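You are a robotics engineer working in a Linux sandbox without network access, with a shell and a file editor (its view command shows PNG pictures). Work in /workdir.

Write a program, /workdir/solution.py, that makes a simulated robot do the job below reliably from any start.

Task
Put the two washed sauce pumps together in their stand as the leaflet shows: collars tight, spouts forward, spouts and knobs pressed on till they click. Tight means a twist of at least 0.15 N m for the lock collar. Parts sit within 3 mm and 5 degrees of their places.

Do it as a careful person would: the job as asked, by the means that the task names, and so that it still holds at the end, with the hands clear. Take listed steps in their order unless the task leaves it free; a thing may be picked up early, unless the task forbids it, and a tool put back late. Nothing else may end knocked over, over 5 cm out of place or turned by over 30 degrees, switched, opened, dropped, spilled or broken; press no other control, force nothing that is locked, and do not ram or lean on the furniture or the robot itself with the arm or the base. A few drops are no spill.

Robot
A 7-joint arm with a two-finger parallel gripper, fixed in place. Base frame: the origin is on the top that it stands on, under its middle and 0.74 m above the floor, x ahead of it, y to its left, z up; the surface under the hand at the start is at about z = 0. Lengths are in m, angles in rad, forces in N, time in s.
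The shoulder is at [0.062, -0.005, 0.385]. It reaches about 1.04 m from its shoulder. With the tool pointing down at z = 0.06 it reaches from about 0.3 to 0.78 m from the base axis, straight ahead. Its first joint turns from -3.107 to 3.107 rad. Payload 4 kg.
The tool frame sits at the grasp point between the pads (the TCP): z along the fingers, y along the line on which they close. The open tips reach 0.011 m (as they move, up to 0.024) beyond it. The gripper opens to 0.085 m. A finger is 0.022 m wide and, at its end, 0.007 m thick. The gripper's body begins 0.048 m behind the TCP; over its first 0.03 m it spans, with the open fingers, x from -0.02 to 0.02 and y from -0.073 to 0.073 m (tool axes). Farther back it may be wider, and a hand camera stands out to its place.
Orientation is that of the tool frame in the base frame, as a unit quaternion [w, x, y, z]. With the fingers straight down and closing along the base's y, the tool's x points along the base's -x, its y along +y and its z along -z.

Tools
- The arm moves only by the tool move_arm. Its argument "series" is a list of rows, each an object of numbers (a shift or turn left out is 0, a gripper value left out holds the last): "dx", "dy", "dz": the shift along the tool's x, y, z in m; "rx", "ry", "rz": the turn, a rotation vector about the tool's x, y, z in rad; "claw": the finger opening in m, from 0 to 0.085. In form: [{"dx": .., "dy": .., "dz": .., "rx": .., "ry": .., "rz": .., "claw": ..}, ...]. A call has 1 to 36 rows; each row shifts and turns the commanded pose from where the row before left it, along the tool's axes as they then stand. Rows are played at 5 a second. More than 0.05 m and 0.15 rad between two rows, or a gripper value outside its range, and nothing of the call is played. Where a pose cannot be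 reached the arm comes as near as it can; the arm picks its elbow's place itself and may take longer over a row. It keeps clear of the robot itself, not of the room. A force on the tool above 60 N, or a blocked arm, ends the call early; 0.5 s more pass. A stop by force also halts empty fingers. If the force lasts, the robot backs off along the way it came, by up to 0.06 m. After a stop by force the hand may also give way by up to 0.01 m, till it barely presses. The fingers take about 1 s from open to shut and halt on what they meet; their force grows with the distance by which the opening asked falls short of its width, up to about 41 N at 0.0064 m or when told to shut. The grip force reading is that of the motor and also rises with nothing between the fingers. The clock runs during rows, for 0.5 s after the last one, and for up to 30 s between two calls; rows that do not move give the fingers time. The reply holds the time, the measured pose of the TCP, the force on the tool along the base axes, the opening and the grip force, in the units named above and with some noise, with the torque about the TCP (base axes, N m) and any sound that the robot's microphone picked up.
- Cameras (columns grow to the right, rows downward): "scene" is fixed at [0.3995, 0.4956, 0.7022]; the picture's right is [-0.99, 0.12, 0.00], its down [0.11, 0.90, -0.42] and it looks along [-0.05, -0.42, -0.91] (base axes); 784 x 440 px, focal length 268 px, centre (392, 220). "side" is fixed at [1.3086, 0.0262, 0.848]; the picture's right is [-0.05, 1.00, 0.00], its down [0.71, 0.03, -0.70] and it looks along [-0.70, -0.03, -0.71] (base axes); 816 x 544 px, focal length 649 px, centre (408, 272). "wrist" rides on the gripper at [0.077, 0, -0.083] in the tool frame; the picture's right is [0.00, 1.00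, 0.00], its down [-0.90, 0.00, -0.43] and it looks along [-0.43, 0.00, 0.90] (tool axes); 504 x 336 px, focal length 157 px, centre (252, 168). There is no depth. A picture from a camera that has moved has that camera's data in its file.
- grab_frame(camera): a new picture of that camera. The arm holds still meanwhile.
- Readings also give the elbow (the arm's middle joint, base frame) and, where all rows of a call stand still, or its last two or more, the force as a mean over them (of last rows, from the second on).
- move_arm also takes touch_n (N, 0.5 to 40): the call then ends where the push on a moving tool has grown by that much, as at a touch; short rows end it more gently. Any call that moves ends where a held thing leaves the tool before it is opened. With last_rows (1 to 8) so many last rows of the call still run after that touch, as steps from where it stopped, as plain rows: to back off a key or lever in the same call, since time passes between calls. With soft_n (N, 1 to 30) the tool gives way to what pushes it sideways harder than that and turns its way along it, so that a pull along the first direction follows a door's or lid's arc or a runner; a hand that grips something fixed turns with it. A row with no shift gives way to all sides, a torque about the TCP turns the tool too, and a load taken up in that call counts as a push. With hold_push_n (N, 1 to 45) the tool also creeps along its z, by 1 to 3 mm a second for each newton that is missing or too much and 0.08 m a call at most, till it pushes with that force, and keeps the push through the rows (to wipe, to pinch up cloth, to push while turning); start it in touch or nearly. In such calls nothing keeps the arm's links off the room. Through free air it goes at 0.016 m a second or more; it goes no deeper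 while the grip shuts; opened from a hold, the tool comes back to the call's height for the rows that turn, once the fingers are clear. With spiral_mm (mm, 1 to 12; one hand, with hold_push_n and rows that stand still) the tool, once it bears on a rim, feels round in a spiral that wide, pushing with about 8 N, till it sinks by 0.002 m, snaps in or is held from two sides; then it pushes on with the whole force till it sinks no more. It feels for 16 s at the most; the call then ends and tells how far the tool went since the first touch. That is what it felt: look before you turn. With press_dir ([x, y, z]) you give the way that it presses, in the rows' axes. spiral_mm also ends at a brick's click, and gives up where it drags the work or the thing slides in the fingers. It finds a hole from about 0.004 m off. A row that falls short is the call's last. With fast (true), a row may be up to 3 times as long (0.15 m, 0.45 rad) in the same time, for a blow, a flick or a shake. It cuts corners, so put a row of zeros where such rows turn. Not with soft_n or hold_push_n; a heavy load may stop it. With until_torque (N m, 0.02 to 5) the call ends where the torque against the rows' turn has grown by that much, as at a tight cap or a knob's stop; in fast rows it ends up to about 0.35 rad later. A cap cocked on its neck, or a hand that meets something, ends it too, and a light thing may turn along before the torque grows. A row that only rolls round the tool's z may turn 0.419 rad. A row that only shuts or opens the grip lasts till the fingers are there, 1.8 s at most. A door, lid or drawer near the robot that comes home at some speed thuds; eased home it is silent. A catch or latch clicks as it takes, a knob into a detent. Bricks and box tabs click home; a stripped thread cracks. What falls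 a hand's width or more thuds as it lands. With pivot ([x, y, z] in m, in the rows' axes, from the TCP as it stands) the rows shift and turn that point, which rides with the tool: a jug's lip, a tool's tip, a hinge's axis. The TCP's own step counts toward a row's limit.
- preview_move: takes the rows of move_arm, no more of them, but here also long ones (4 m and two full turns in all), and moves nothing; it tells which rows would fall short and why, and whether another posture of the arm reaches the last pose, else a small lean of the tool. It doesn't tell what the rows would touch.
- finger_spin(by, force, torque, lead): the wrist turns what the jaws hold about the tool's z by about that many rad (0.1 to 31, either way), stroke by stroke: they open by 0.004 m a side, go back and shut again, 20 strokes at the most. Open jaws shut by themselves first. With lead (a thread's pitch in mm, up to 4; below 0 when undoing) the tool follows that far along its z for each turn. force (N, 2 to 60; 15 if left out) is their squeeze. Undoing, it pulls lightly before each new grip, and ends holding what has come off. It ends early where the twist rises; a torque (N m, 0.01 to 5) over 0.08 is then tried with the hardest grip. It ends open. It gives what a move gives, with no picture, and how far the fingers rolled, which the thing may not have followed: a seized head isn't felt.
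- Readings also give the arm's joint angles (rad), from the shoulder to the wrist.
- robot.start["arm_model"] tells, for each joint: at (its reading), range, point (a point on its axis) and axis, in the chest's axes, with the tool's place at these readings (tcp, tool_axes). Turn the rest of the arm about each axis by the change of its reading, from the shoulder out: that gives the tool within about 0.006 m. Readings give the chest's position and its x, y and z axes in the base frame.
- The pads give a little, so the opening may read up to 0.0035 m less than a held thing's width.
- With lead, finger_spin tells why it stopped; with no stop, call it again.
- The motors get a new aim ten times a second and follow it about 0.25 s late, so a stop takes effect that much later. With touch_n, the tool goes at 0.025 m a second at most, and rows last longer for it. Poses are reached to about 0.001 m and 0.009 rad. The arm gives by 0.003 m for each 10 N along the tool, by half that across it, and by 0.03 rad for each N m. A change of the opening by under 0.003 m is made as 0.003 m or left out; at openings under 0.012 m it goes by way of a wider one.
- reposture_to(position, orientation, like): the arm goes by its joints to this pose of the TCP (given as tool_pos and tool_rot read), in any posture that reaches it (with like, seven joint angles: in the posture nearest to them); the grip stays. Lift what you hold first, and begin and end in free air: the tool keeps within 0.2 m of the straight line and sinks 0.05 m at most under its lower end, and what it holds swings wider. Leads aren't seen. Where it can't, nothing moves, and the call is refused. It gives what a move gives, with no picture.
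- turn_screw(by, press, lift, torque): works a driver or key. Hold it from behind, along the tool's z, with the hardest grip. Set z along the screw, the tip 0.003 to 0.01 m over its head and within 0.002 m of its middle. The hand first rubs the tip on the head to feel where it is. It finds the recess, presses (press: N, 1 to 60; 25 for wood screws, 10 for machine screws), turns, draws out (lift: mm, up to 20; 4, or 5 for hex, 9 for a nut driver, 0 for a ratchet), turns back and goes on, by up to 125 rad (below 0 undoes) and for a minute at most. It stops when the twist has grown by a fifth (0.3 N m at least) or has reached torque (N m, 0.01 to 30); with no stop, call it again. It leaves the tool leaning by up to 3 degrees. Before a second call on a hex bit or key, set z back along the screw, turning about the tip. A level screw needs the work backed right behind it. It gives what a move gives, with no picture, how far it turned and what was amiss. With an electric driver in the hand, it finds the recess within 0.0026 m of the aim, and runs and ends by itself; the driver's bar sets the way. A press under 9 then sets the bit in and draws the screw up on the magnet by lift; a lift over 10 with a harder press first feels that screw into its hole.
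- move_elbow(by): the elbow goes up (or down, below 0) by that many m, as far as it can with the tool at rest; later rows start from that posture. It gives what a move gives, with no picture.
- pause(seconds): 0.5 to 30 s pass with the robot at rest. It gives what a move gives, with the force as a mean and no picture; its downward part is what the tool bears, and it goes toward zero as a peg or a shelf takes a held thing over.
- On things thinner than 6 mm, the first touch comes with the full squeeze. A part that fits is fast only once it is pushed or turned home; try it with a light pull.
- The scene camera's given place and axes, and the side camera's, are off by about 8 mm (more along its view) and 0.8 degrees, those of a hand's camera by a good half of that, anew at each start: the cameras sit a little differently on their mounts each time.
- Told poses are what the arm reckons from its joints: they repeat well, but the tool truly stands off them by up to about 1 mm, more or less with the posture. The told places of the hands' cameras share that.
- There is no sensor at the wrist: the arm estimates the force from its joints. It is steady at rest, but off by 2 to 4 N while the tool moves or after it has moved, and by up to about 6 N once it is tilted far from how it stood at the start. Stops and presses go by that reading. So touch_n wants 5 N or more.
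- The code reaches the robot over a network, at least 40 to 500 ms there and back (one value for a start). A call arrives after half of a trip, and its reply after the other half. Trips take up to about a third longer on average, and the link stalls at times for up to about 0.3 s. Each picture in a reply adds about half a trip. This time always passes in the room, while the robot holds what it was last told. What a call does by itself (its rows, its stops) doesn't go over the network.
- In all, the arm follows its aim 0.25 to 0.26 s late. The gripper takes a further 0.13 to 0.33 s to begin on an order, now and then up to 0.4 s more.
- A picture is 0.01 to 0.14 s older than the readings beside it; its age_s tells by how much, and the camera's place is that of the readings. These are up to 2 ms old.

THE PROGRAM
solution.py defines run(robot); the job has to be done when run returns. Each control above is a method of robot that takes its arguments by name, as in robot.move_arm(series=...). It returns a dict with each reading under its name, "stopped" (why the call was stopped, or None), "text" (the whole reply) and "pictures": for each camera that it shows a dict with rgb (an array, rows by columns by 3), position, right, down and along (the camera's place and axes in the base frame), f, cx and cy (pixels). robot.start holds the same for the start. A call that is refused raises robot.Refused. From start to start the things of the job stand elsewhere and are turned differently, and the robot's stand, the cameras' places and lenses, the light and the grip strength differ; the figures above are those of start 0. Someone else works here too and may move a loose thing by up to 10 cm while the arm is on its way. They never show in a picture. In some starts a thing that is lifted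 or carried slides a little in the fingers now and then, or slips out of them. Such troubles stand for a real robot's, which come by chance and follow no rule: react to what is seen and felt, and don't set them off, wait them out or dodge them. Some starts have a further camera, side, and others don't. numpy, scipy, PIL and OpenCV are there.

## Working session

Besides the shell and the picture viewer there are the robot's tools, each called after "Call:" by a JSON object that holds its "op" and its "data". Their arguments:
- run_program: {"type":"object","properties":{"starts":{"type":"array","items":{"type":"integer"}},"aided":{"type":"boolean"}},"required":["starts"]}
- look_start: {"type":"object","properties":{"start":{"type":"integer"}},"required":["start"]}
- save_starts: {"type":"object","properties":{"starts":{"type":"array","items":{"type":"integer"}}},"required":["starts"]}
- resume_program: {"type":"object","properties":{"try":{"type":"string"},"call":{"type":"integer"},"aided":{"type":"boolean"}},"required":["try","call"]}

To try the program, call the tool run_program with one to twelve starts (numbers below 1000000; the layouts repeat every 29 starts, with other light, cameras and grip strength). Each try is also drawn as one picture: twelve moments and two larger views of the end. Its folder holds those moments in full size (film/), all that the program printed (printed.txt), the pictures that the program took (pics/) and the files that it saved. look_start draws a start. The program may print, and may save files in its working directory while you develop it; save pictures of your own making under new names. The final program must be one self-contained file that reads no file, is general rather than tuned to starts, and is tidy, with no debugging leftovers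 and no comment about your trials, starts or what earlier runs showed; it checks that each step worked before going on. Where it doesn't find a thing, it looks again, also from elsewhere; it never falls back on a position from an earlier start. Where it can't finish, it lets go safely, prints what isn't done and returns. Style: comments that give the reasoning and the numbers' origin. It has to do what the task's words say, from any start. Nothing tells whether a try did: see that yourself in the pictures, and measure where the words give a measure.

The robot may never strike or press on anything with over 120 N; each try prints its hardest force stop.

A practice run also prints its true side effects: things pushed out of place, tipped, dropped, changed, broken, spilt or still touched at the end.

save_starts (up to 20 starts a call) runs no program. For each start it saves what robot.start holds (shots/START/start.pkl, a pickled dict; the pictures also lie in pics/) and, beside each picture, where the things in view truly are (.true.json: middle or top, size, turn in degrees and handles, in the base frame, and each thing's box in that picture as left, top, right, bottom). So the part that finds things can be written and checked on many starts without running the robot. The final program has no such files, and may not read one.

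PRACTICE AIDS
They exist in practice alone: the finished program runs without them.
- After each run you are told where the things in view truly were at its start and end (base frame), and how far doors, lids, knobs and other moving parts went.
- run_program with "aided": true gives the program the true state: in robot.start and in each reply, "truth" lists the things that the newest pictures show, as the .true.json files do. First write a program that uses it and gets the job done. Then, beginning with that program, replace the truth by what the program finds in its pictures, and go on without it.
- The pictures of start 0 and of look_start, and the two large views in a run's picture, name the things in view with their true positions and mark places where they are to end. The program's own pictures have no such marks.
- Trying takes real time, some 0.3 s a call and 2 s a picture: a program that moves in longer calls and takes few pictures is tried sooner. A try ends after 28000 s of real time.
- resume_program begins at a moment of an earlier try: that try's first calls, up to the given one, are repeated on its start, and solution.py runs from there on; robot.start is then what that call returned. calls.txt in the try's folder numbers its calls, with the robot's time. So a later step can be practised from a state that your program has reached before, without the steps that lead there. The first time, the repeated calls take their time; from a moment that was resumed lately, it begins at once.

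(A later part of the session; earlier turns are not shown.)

View /tmp/a.png

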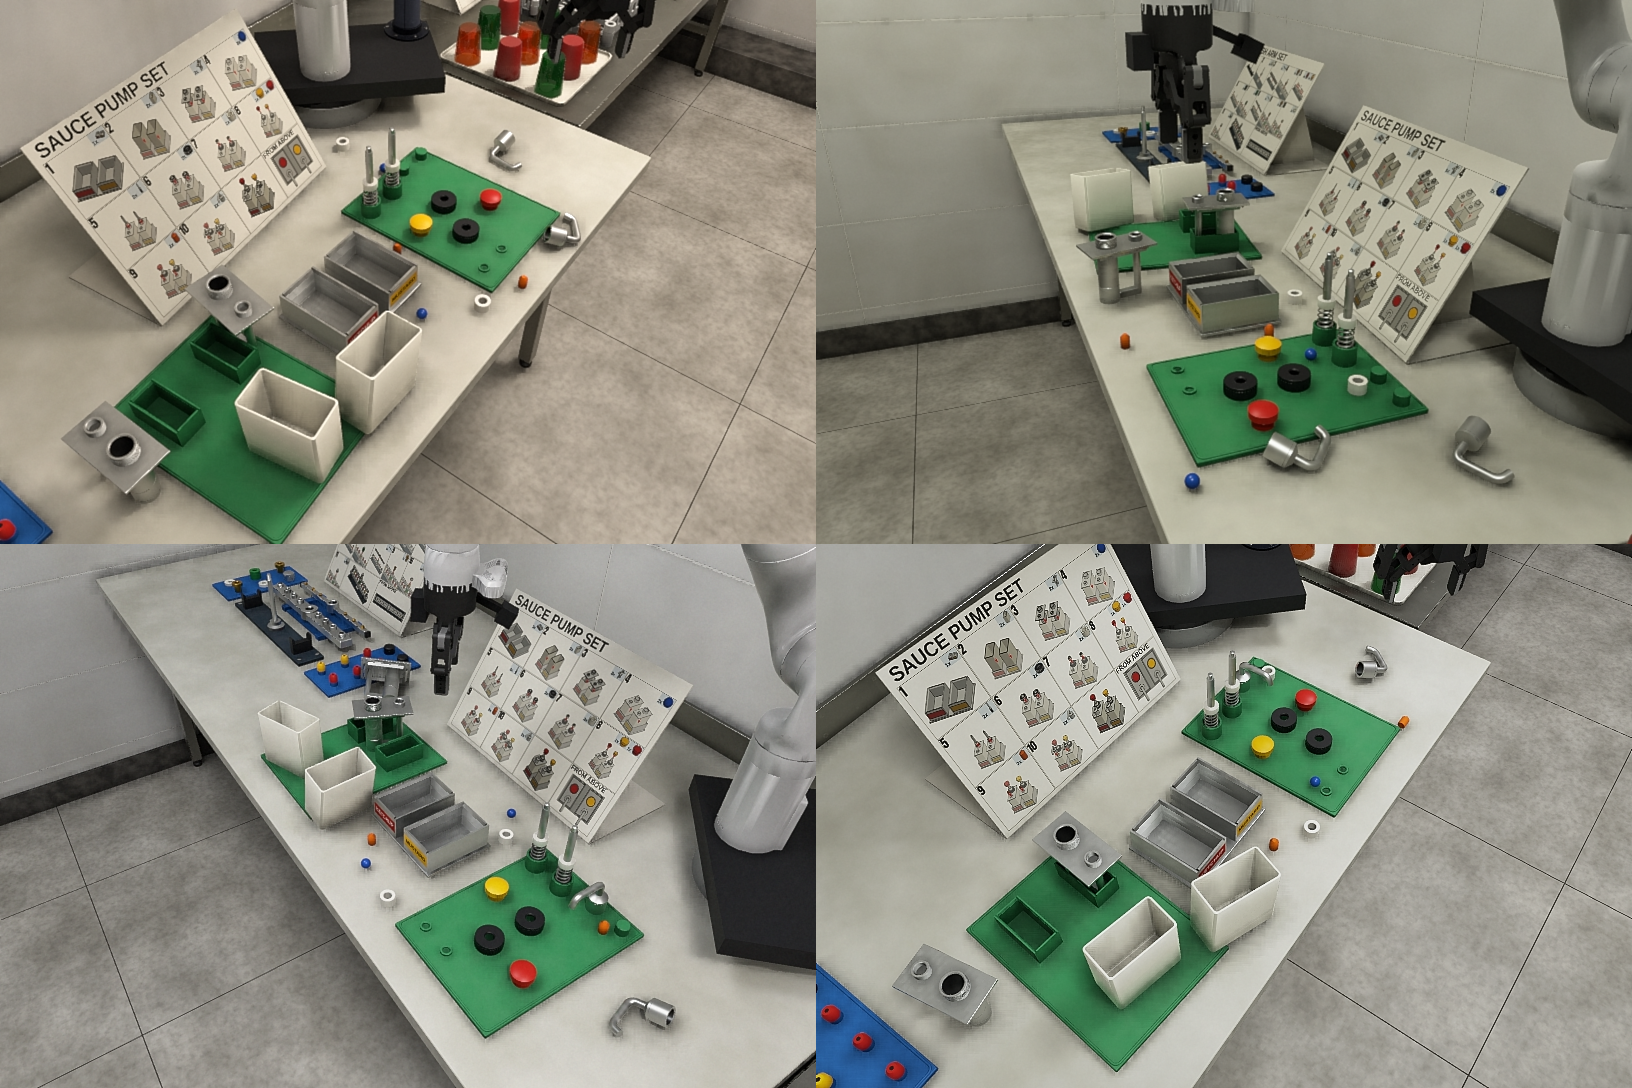

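View /tmp/b.png

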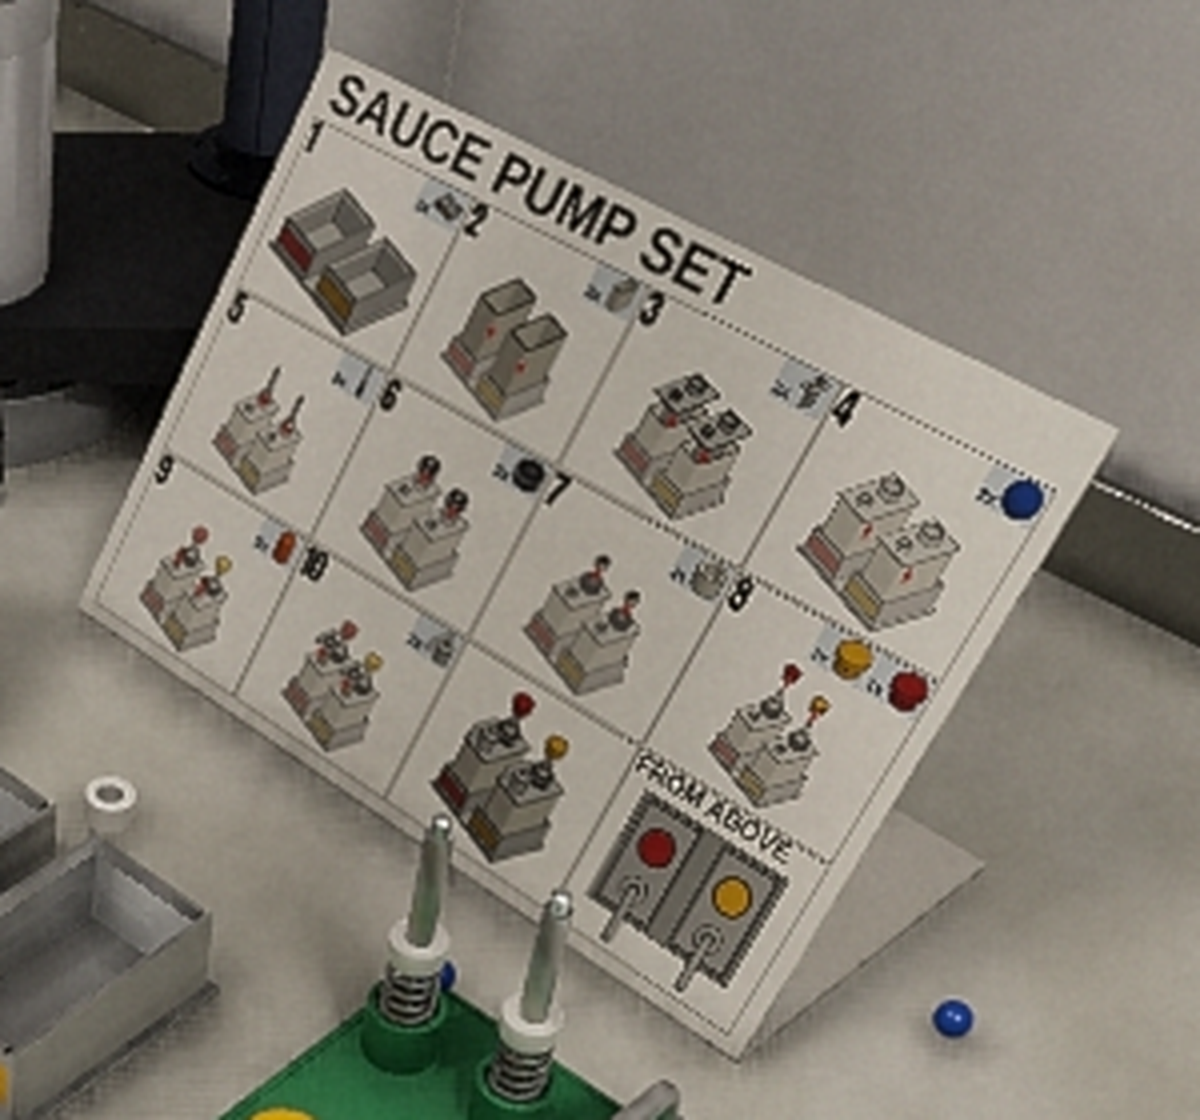

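```bash
cd /workdir; python3 -c "
from PIL import Image, ImageDraw
for k in range(7):
    W=Image.new('RGB',(816*2,544*2))
    for i in range(4):
        s=5+4*k+i
        im=Image.open(f'shots/{s}/pics/000_side.png').convert('RGB'); ImageDraw.Draw(im).text((5,5),str(s),fill=(255,255,0),font_size=24)
        W.paste(im,(816*(i%2),544*(i//2)))
    W.save(f'/tmp/a{k}.png')
"
python3 -c "
import json
from collections import defaultdict
D=defaultdict(list)
for s in range(40):
    T={}
    for c in ['scene','side','wrist']:
        for t in json.load(open(f'shots/{s}/pics/000_{c}.true.json'))['things']:
            T[(t['name'],tuple(t['centre']))]=t
    for t in T.values(): D[t['name']].append((s,t))
for n,L in D.items():
    print(n,len(L))
    if n in('sauce jar','pump cover','sauce spout') or len(L)<45:
        for s,t in L[:45]: print('   ',s,t['centre'],t['size'],t['yaw'],t['tilt'],t['foot_top_z'],[ (k,t[k]) for k in t if k not in ('name','centre','size','yaw','tilt','foot_top_z','box')])
"
```

```text
sauce jar 80
    0 [0.313, -0.343, 0.06] [0.058, 0.108, 0.108] -44.0 7 [0.0, 0.12] []
    0 [0.433, -0.141, 0.062] [0.058, 0.108, 0.108] 31.0 0 [0.008, 0.116] []
    1 [0.784, -0.096, 0.062] [0.058, 0.108, 0.108] -34.0 0 [0.008, 0.116] []
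    1 [0.72, 0.016, 0.061] [0.058, 0.108, 0.108] 46.0 8 [0.0, 0.122] []
    2 [0.323, -0.813, 0.058] [0.058, 0.108, 0.108] -80.0 10 [0.0, 0.116] []
    2 [0.486, -0.802, 0.061] [0.058, 0.108, 0.108] -69.0 8 [0.0, 0.121] []
    3 [0.839, -0.134, 0.062] [0.058, 0.108, 0.108] -115.0 0 [0.008, 0.116] []
    3 [0.71, -0.016, 0.06] [0.058, 0.108, 0.108] 138.0 13 [0.0, 0.12] []
    4 [0.726, -0.152, 0.062] [0.058, 0.108, 0.108] 34.0 0 [0.008, 0.116] []
    4 [0.67, -0.012, 0.059] [0.058, 0.108, 0.108] 26.0 5 [0.0, 0.118] []
    5 [0.859, -0.194, 0.062] [0.058, 0.108, 0.108] 135.0 0 [0.008, 0.116] []
    5 [0.725, 0.021, 0.054] [0.058, 0.108, 0.108] 18.0 0 [0.0, 0.108] []
    6 [0.856, -0.201, 0.06] [0.058, 0.108, 0.108] 3.0 6 [0.0, 0.119] []
    6 [0.779, -0.069, 0.062] [0.058, 0.108, 0.108] -17.0 0 [0.008, 0.116] []
    7 [0.851, -0.244, 0.059] [0.058, 0.108, 0.108] -26.0 6 [0.0, 0.118] []
    7 [0.652, 0.104, 0.054] [0.058, 0.108, 0.108] -152.0 0 [0.0, 0.108] []
    8 [0.402, -0.386, 0.062] [0.058, 0.108, 0.108] -33.0 0 [0.008, 0.116] []
    8 [0.493, -0.237, 0.059] [0.058, 0.108, 0.108] 137.0 6 [0.0, 0.119] []
    9 [0.792, 0.078, 0.058] [0.058, 0.108, 0.108] 48.0 5 [0.0, 0.117] []
    9 [0.944, -0.265, 0.054] [0.058, 0.108, 0.108] 113.0 0 [0.0, 0.108] []
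    10 [0.615, 0.139, 0.054] [0.058, 0.108, 0.108] -62.0 0 [0.0, 0.108] []
    10 [0.815, -0.247, 0.061] [0.058, 0.108, 0.108] 42.0 8 [0.0, 0.122] []
    11 [0.715, -0.4, 0.054] [0.058, 0.108, 0.108] -51.0 0 [0.0, 0.108] []
    11 [0.705, -0.078, 0.062] [0.058, 0.108, 0.108] -101.0 0 [0.008, 0.116] []
    12 [0.848, -0.271, 0.062] [0.058, 0.108, 0.108] 91.0 0 [0.008, 0.116] []
    12 [0.778, -0.12, 0.062] [0.058, 0.108, 0.108] -3.0 0 [0.008, 0.116] []
    13 [0.881, -0.228, 0.058] [0.058, 0.108, 0.108] 146.0 9 [0.0, 0.116] []
    13 [0.765, -0.127, 0.062] [0.058, 0.108, 0.108] 116.0 0 [0.008, 0.116] []
    14 [0.482, -0.688, 0.062] [0.058, 0.108, 0.108] 26.0 0 [0.008, 0.116] []
    14 [0.483, -0.47, 0.06] [0.058, 0.108, 0.108] 3.0 7 [0.0, 0.121] []
    15 [0.892, -0.163, 0.062] [0.058, 0.108, 0.108] 41.0 0 [0.008, 0.116] []
    15 [0.75, -0.043, 0.062] [0.058, 0.108, 0.108] 149.0 0 [0.008, 0.116] []
    16 [0.888, -0.145, 0.062] [0.058, 0.108, 0.108] -25.0 0 [0.008, 0.116] []
    16 [0.646, 0.118, 0.054] [0.058, 0.108, 0.108] 43.0 0 [0.0, 0.108] []
    17 [0.781, -0.12, 0.062] [0.058, 0.108, 0.108] 155.0 0 [0.008, 0.116] []
    17 [0.91, -0.208, 0.054] [0.058, 0.108, 0.108] 131.0 0 [0.0, 0.108] []
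    18 [0.821, -0.36, 0.059] [0.058, 0.108, 0.108] -104.0 5 [0.0, 0.118] []
    18 [0.876, -0.068, 0.059] [0.058, 0.108, 0.108] -131.0 11 [0.0, 0.117] []
    19 [0.886, -0.085, 0.054] [0.058, 0.108, 0.108] -139.0 0 [0.0, 0.108] []
    19 [0.617, 0.142, 0.054] [0.058, 0.108, 0.108] 75.0 0 [0.0, 0.108] []
    20 [0.753, 0.076, 0.054] [0.058, 0.108, 0.108] -130.0 0 [0.0, 0.108] []
    20 [0.708, -0.005, 0.062] [0.058, 0.108, 0.108] -136.0 0 [0.008, 0.116] []
    21 [0.795, -0.249, 0.06] [0.058, 0.108, 0.108] 63.0 6 [0.0, 0.119] []
    21 [0.633, 0.056, 0.054] [0.058, 0.108, 0.108] -5.0 0 [0.0, 0.108] []
    22 [0.873, -0.264, 0.059] [0.058, 0.108, 0.108] -33.0 7 [0.0, 0.118] []
pump cover 80
    0 [0.16, -0.207, 0.055] [0.062, 0.112, 0.11] 79.0 0 [0.0, 0.11] []
    0 [0.307, -0.024, 0.063] [0.062, 0.112, 0.11] -115.0 0 [0.008, 0.118] []
    1 [0.797, -0.291, 0.055] [0.062, 0.112, 0.11] -44.0 0 [0.0, 0.11] []
    1 [0.603, -0.167, 0.063] [0.062, 0.112, 0.11] 128.0 0 [0.008, 0.118] []
    2 [0.529, -0.478, 0.055] [0.062, 0.112, 0.11] -77.0 0 [0.0, 0.11] []
    2 [0.318, -0.604, 0.063] [0.062, 0.112, 0.11] 84.0 0 [0.008, 0.118] []
    3 [0.731, -0.428, 0.029] [0.062, 0.112, 0.11] 124.0 79 [-0.018, 0.076] []
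    3 [0.682, -0.221, 0.063] [0.062, 0.112, 0.11] -70.0 0 [0.008, 0.118] []
    4 [0.737, -0.382, 0.055] [0.062, 0.112, 0.11] -35.0 0 [0.0, 0.11] []
    4 [0.576, -0.212, 0.063] [0.062, 0.112, 0.11] 130.0 0 [0.008, 0.118] []
    5 [0.803, -0.085, 0.063] [0.062, 0.112, 0.11] -61.0 0 [0.008, 0.118] []
    5 [0.917, -0.323, 0.055] [0.062, 0.112, 0.11] -40.0 0 [0.0, 0.11] []
    6 [0.769, -0.355, 0.055] [0.062, 0.112, 0.11] 158.0 0 [0.0, 0.11] []
    6 [0.616, -0.185, 0.063] [0.062, 0.112, 0.11] 139.0 0 [0.008, 0.118] []
    7 [0.617, -0.419, 0.055] [0.062, 0.112, 0.11] -165.0 0 [0.0, 0.11] []
    7 [0.637, -0.165, 0.063] [0.062, 0.112, 0.11] 130.0 0 [0.008, 0.118] []
    8 [0.083, -0.208, 0.025] [0.062, 0.112, 0.11] 8.0 81 [-0.014, 0.064] []
    8 [0.393, -0.187, 0.063] [0.062, 0.112, 0.11] 55.0 0 [0.008, 0.118] []
    9 [0.757, -0.288, 0.063] [0.062, 0.112, 0.11] 41.0 0 [0.008, 0.118] []
    9 [0.704, -0.149, 0.063] [0.062, 0.112, 0.11] 133.0 0 [0.008, 0.118] []
    10 [0.887, -0.127, 0.063] [0.062, 0.112, 0.11] -76.0 0 [0.008, 0.118] []
    10 [0.714, -0.36, 0.055] [0.062, 0.112, 0.11] -68.0 0 [0.0, 0.11] []
    11 [0.718, -0.265, 0.063] [0.062, 0.112, 0.11] 135.0 0 [0.008, 0.118] []
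    11 [0.904, -0.152, 0.063] [0.062, 0.112, 0.11] -52.0 0 [0.008, 0.118] []
    12 [0.596, -0.427, 0.025] [0.062, 0.112, 0.11] -148.0 81 [-0.014, 0.064] []
    12 [0.675, -0.227, 0.063] [0.062, 0.112, 0.11] 128.0 0 [0.008, 0.118] []
    13 [0.597, -0.431, 0.055] [0.062, 0.112, 0.11] -119.0 0 [0.0, 0.11] []
    13 [0.61, -0.188, 0.063] [0.062, 0.112, 0.11] 131.0 0 [0.008, 0.118] []
    14 [0.174, -0.771, 0.029] [0.062, 0.112, 0.11] 79.0 78 [-0.018, 0.076] []
    14 [0.207, -0.418, 0.055] [0.062, 0.112, 0.11] 171.0 0 [0.0, 0.11] []
    15 [0.814, -0.386, 0.029] [0.062, 0.112, 0.11] 134.0 76 [-0.014, 0.073] []
    15 [0.653, -0.206, 0.063] [0.062, 0.112, 0.11] 134.0 0 [0.008, 0.118] []
    16 [0.896, -0.268, 0.055] [0.062, 0.112, 0.11] -43.0 0 [0.0, 0.11] []
    16 [0.679, -0.449, 0.025] [0.062, 0.112, 0.11] 78.0 81 [-0.014, 0.064] []
    17 [0.706, -0.419, 0.055] [0.062, 0.112, 0.11] -45.0 0 [0.0, 0.11] []
    17 [0.612, -0.143, 0.063] [0.062, 0.112, 0.11] 138.0 0 [0.008, 0.118] []
    18 [0.552, -0.375, 0.055] [0.062, 0.112, 0.11] 130.0 0 [0.0, 0.11] []
    18 [0.675, -0.222, 0.063] [0.062, 0.112, 0.11] 135.0 0 [0.008, 0.118] []
    19 [0.866, -0.259, 0.055] [0.062, 0.112, 0.11] -45.0 0 [0.0, 0.11] []
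    19 [0.684, -0.094, 0.063] [0.062, 0.112, 0.11] -22.0 0 [0.008, 0.118] []
    20 [0.811, -0.238, 0.055] [0.062, 0.112, 0.11] 149.0 0 [0.0, 0.11] []
    20 [0.603, -0.222, 0.063] [0.062, 0.112, 0.11] -137.0 0 [0.008, 0.118] []
    21 [0.656, -0.414, 0.028] [0.062, 0.112, 0.11] -86.0 78 [-0.018, 0.073] []
    21 [0.57, -0.197, 0.063] [0.062, 0.112, 0.11] 133.0 0 [0.008, 0.118] []
    22 [0.661, 0.094, 0.055] [0.062, 0.112, 0.11] -17.0 0 [0.0, 0.11] []
valve ball 79
pump plunger 80
portion ring 80
outlet valve 79
lock collar 80
ketchup knob 40
    0 [0.764, 0.198, 0.021] [0.036, 0.036, 0.026] -135.0 0 [0.008, 0.034] []
    1 [0.374, 0.248, 0.021] [0.036, 0.036, 0.026] -39.0 0 [0.008, 0.034] []
    2 [0.45, -0.07, 0.021] [0.036, 0.036, 0.026] -90.0 0 [0.008, 0.034] []
    3 [0.368, 0.269, 0.021] [0.036, 0.036, 0.026] -45.0 0 [0.008, 0.034] []
    4 [0.295, 0.18, 0.021] [0.036, 0.036, 0.026] -41.0 0 [0.008, 0.034] []
    5 [0.403, 0.234, 0.021] [0.036, 0.036, 0.026] -45.0 0 [0.008, 0.034] []
    6 [0.367, 0.257, 0.021] [0.036, 0.036, 0.026] -41.0 0 [0.008, 0.034] []
    7 [0.368, 0.269, 0.021] [0.036, 0.036, 0.026] -45.0 0 [0.008, 0.034] []
    8 [0.764, 0.127, 0.021] [0.036, 0.036, 0.026] -135.0 0 [0.008, 0.034] []
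    9 [0.438, 0.269, 0.021] [0.036, 0.036, 0.026] -45.0 0 [0.008, 0.034] []
    10 [0.368, 0.269, 0.021] [0.036, 0.036, 0.026] -45.0 0 [0.008, 0.034] []
    11 [0.368, 0.269, 0.021] [0.036, 0.036, 0.026] -45.0 0 [0.008, 0.034] []
    12 [0.403, 0.234, 0.021] [0.036, 0.036, 0.026] -45.0 0 [0.008, 0.034] []
    13 [0.342, 0.207, 0.021] [0.036, 0.036, 0.026] -44.0 0 [0.008, 0.034] []
    14 [0.4, -0.02, 0.021] [0.036, 0.036, 0.026] -90.0 0 [0.008, 0.034] []
    15 [0.368, 0.269, 0.021] [0.036, 0.036, 0.026] -45.0 0 [0.008, 0.034] []
    16 [0.368, 0.269, 0.021] [0.036, 0.036, 0.026] -45.0 0 [0.008, 0.034] []
    17 [0.348, 0.249, 0.021] [0.036, 0.036, 0.026] -33.0 0 [0.008, 0.034] []
    18 [0.403, 0.234, 0.021] [0.036, 0.036, 0.026] -45.0 0 [0.008, 0.034] []
    19 [0.368, 0.269, 0.021] [0.036, 0.036, 0.026] -45.0 0 [0.008, 0.034] []
    20 [0.332, 0.304, 0.021] [0.036, 0.036, 0.026] -45.0 0 [0.008, 0.034] []
    21 [0.293, 0.26, 0.021] [0.036, 0.036, 0.026] -45.0 0 [0.008, 0.034] []
    22 [0.332, 0.304, 0.021] [0.036, 0.036, 0.026] -45.0 0 [0.008, 0.034] []
    23 [0.63, -0.45, 0.021] [0.036, 0.036, 0.026] 180.0 0 [0.008, 0.034] []
    24 [0.311, 0.209, 0.021] [0.036, 0.036, 0.026] -14.0 0 [0.008, 0.034] []
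    25 [0.368, 0.34, 0.021] [0.036, 0.036, 0.026] -45.0 0 [0.008, 0.034] []
    26 [0.368, 0.269, 0.021] [0.036, 0.036, 0.026] -45.0 0 [0.008, 0.034] []
    27 [0.368, 0.269, 0.021] [0.036, 0.036, 0.026] -45.0 0 [0.008, 0.034] []
    28 [0.322, 0.219, 0.021] [0.036, 0.036, 0.026] 8.0 0 [0.008, 0.034] []
    29 [0.764, 0.198, 0.021] [0.036, 0.036, 0.026] -135.0 0 [0.008, 0.034] []
    30 [0.374, 0.248, 0.021] [0.036, 0.036, 0.026] -39.0 0 [0.008, 0.034] []
    31 [0.45, -0.07, 0.021] [0.036, 0.036, 0.026] -90.0 0 [0.008, 0.034] []
    32 [0.368, 0.269, 0.021] [0.036, 0.036, 0.026] -45.0 0 [0.008, 0.034] []
    33 [0.295, 0.18, 0.021] [0.036, 0.036, 0.026] -41.0 0 [0.008, 0.034] []
    34 [0.403, 0.233, 0.021] [0.036, 0.036, 0.026] -45.0 0 [0.008, 0.034] []
    35 [0.367, 0.257, 0.021] [0.036, 0.036, 0.026] -41.0 0 [0.008, 0.034] []
    36 [0.368, 0.269, 0.021] [0.036, 0.036, 0.026] -45.0 0 [0.008, 0.034] []
    37 [0.764, 0.127, 0.021] [0.036, 0.036, 0.026] -135.0 0 [0.008, 0.034] []
    38 [0.438, 0.269, 0.021] [0.036, 0.036, 0.026] -45.0 0 [0.008, 0.034] []
    39 [0.368, 0.269, 0.021] [0.036, 0.036, 0.026] -45.0 0 [0.008, 0.034] []
sauce spout 40
    0 [0.628, 0.281, 0.04] [0.03, 0.078, 0.064] 45.0 0 [0.008, 0.072] []
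    1 [0.448, 0.354, 0.013] [0.03, 0.078, 0.064] 82.0 108 [-0.011, 0.037] []
    2 [0.427, -0.014, 0.015] [0.03, 0.078, 0.064] 121.0 109 [-0.013, 0.043] []
    3 [0.284, 0.133, 0.04] [0.03, 0.078, 0.064] 135.0 0 [0.008, 0.072] []
    4 [0.249, 0.098, 0.04] [0.03, 0.078, 0.064] 135.0 0 [0.008, 0.072] []
    5 [0.649, 0.112, 0.013] [0.03, 0.078, 0.064] -140.0 108 [-0.011, 0.037] []
    6 [0.295, 0.115, 0.04] [0.03, 0.078, 0.064] 139.0 0 [0.008, 0.072] []
    7 [0.293, 0.361, 0.013] [0.03, 0.078, 0.064] 75.0 108 [-0.011, 0.037] []
    8 [0.723, 0.277, 0.013] [0.03, 0.078, 0.064] 124.0 108 [-0.012, 0.038] []
    9 [0.227, 0.21, 0.013] [0.03, 0.078, 0.064] 1.0 108 [-0.011, 0.037] []
    10 [0.284, 0.133, 0.04] [0.03, 0.078, 0.064] 135.0 0 [0.008, 0.072] []
    11 [0.256, 0.214, 0.018] [0.03, 0.078, 0.064] 159.0 106 [-0.013, 0.048] []
    12 [0.259, 0.023, 0.013] [0.03, 0.078, 0.064] -176.0 108 [-0.011, 0.037] []
    13 [0.495, 0.138, 0.02] [0.03, 0.078, 0.064] 76.0 106 [-0.003, 0.044] []
    14 [0.459, -0.303, 0.013] [0.03, 0.078, 0.064] 14.0 108 [-0.011, 0.037] []
    15 [0.284, 0.133, 0.04] [0.03, 0.078, 0.064] 135.0 0 [0.008, 0.072] []
    16 [0.458, -0.044, 0.013] [0.03, 0.078, 0.064] -111.0 108 [-0.011, 0.037] []
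    17 [0.193, -0.005, 0.013] [0.03, 0.078, 0.064] -144.0 108 [-0.011, 0.037] []
    18 [0.32, 0.098, 0.04] [0.03, 0.078, 0.064] 135.0 0 [0.008, 0.072] []
    19 [0.284, 0.133, 0.04] [0.03, 0.078, 0.064] 135.0 0 [0.008, 0.072] []
    20 [0.212, 0.112, 0.014] [0.03, 0.078, 0.064] -106.0 109 [-0.013, 0.041] []
    21 [0.192, 0.388, 0.013] [0.03, 0.078, 0.064] -160.0 108 [-0.011, 0.037] []
    22 [0.249, 0.168, 0.04] [0.03, 0.078, 0.064] 135.0 0 [0.008, 0.072] []
    23 [0.802, -0.512, 0.013] [0.03, 0.078, 0.064] -104.0 108 [-0.011, 0.037] []
    24 [0.211, 0.069, 0.013] [0.03, 0.078, 0.064] -139.0 108 [-0.011, 0.037] []
    25 [0.284, 0.204, 0.04] [0.03, 0.078, 0.064] 135.0 0 [0.008, 0.072] []
    26 [0.206, 0.107, 0.013] [0.03, 0.078, 0.064] -86.0 108 [-0.011, 0.037] []
    27 [0.284, 0.133, 0.04] [0.03, 0.078, 0.064] 135.0 0 [0.008, 0.072] []
    28 [0.502, 0.151, 0.018] [0.03, 0.078, 0.064] -19.0 105 [-0.012, 0.048] []
    29 [0.628, 0.281, 0.04] [0.03, 0.078, 0.064] 45.0 0 [0.008, 0.072] []
    30 [0.448, 0.354, 0.013] [0.03, 0.078, 0.064] 82.0 108 [-0.011, 0.037] []
    31 [0.427, -0.014, 0.015] [0.03, 0.078, 0.064] 121.0 109 [-0.013, 0.043] []
    32 [0.284, 0.133, 0.04] [0.03, 0.078, 0.064] 135.0 0 [0.008, 0.072] []
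    33 [0.249, 0.098, 0.04] [0.03, 0.078, 0.064] 135.0 0 [0.008, 0.072] []
    34 [0.649, 0.112, 0.013] [0.03, 0.078, 0.064] -140.0 108 [-0.011, 0.037] []
    35 [0.295, 0.115, 0.04] [0.03, 0.078, 0.064] 139.0 0 [0.008, 0.072] []
    36 [0.293, 0.361, 0.013] [0.03, 0.078, 0.064] 75.0 108 [-0.011, 0.037] []
    37 [0.723, 0.277, 0.013] [0.03, 0.078, 0.064] 124.0 108 [-0.012, 0.038] []
    38 [0.227, 0.21, 0.013] [0.03, 0.078, 0.064] 1.0 108 [-0.011, 0.037] []
    39 [0.284, 0.133, 0.04] [0.03, 0.078, 0.064] 135.0 0 [0.008, 0.072] []
mustard knob 2
    4 [0.384, 0.087, 0.021] [0.036, 0.036, 0.026] -45.0 0 [0.008, 0.034] []
    32 [0.419, 0.122, 0.021] [0.036, 0.036, 0.026] -45.0 0 [0.008, 0.034] []
```

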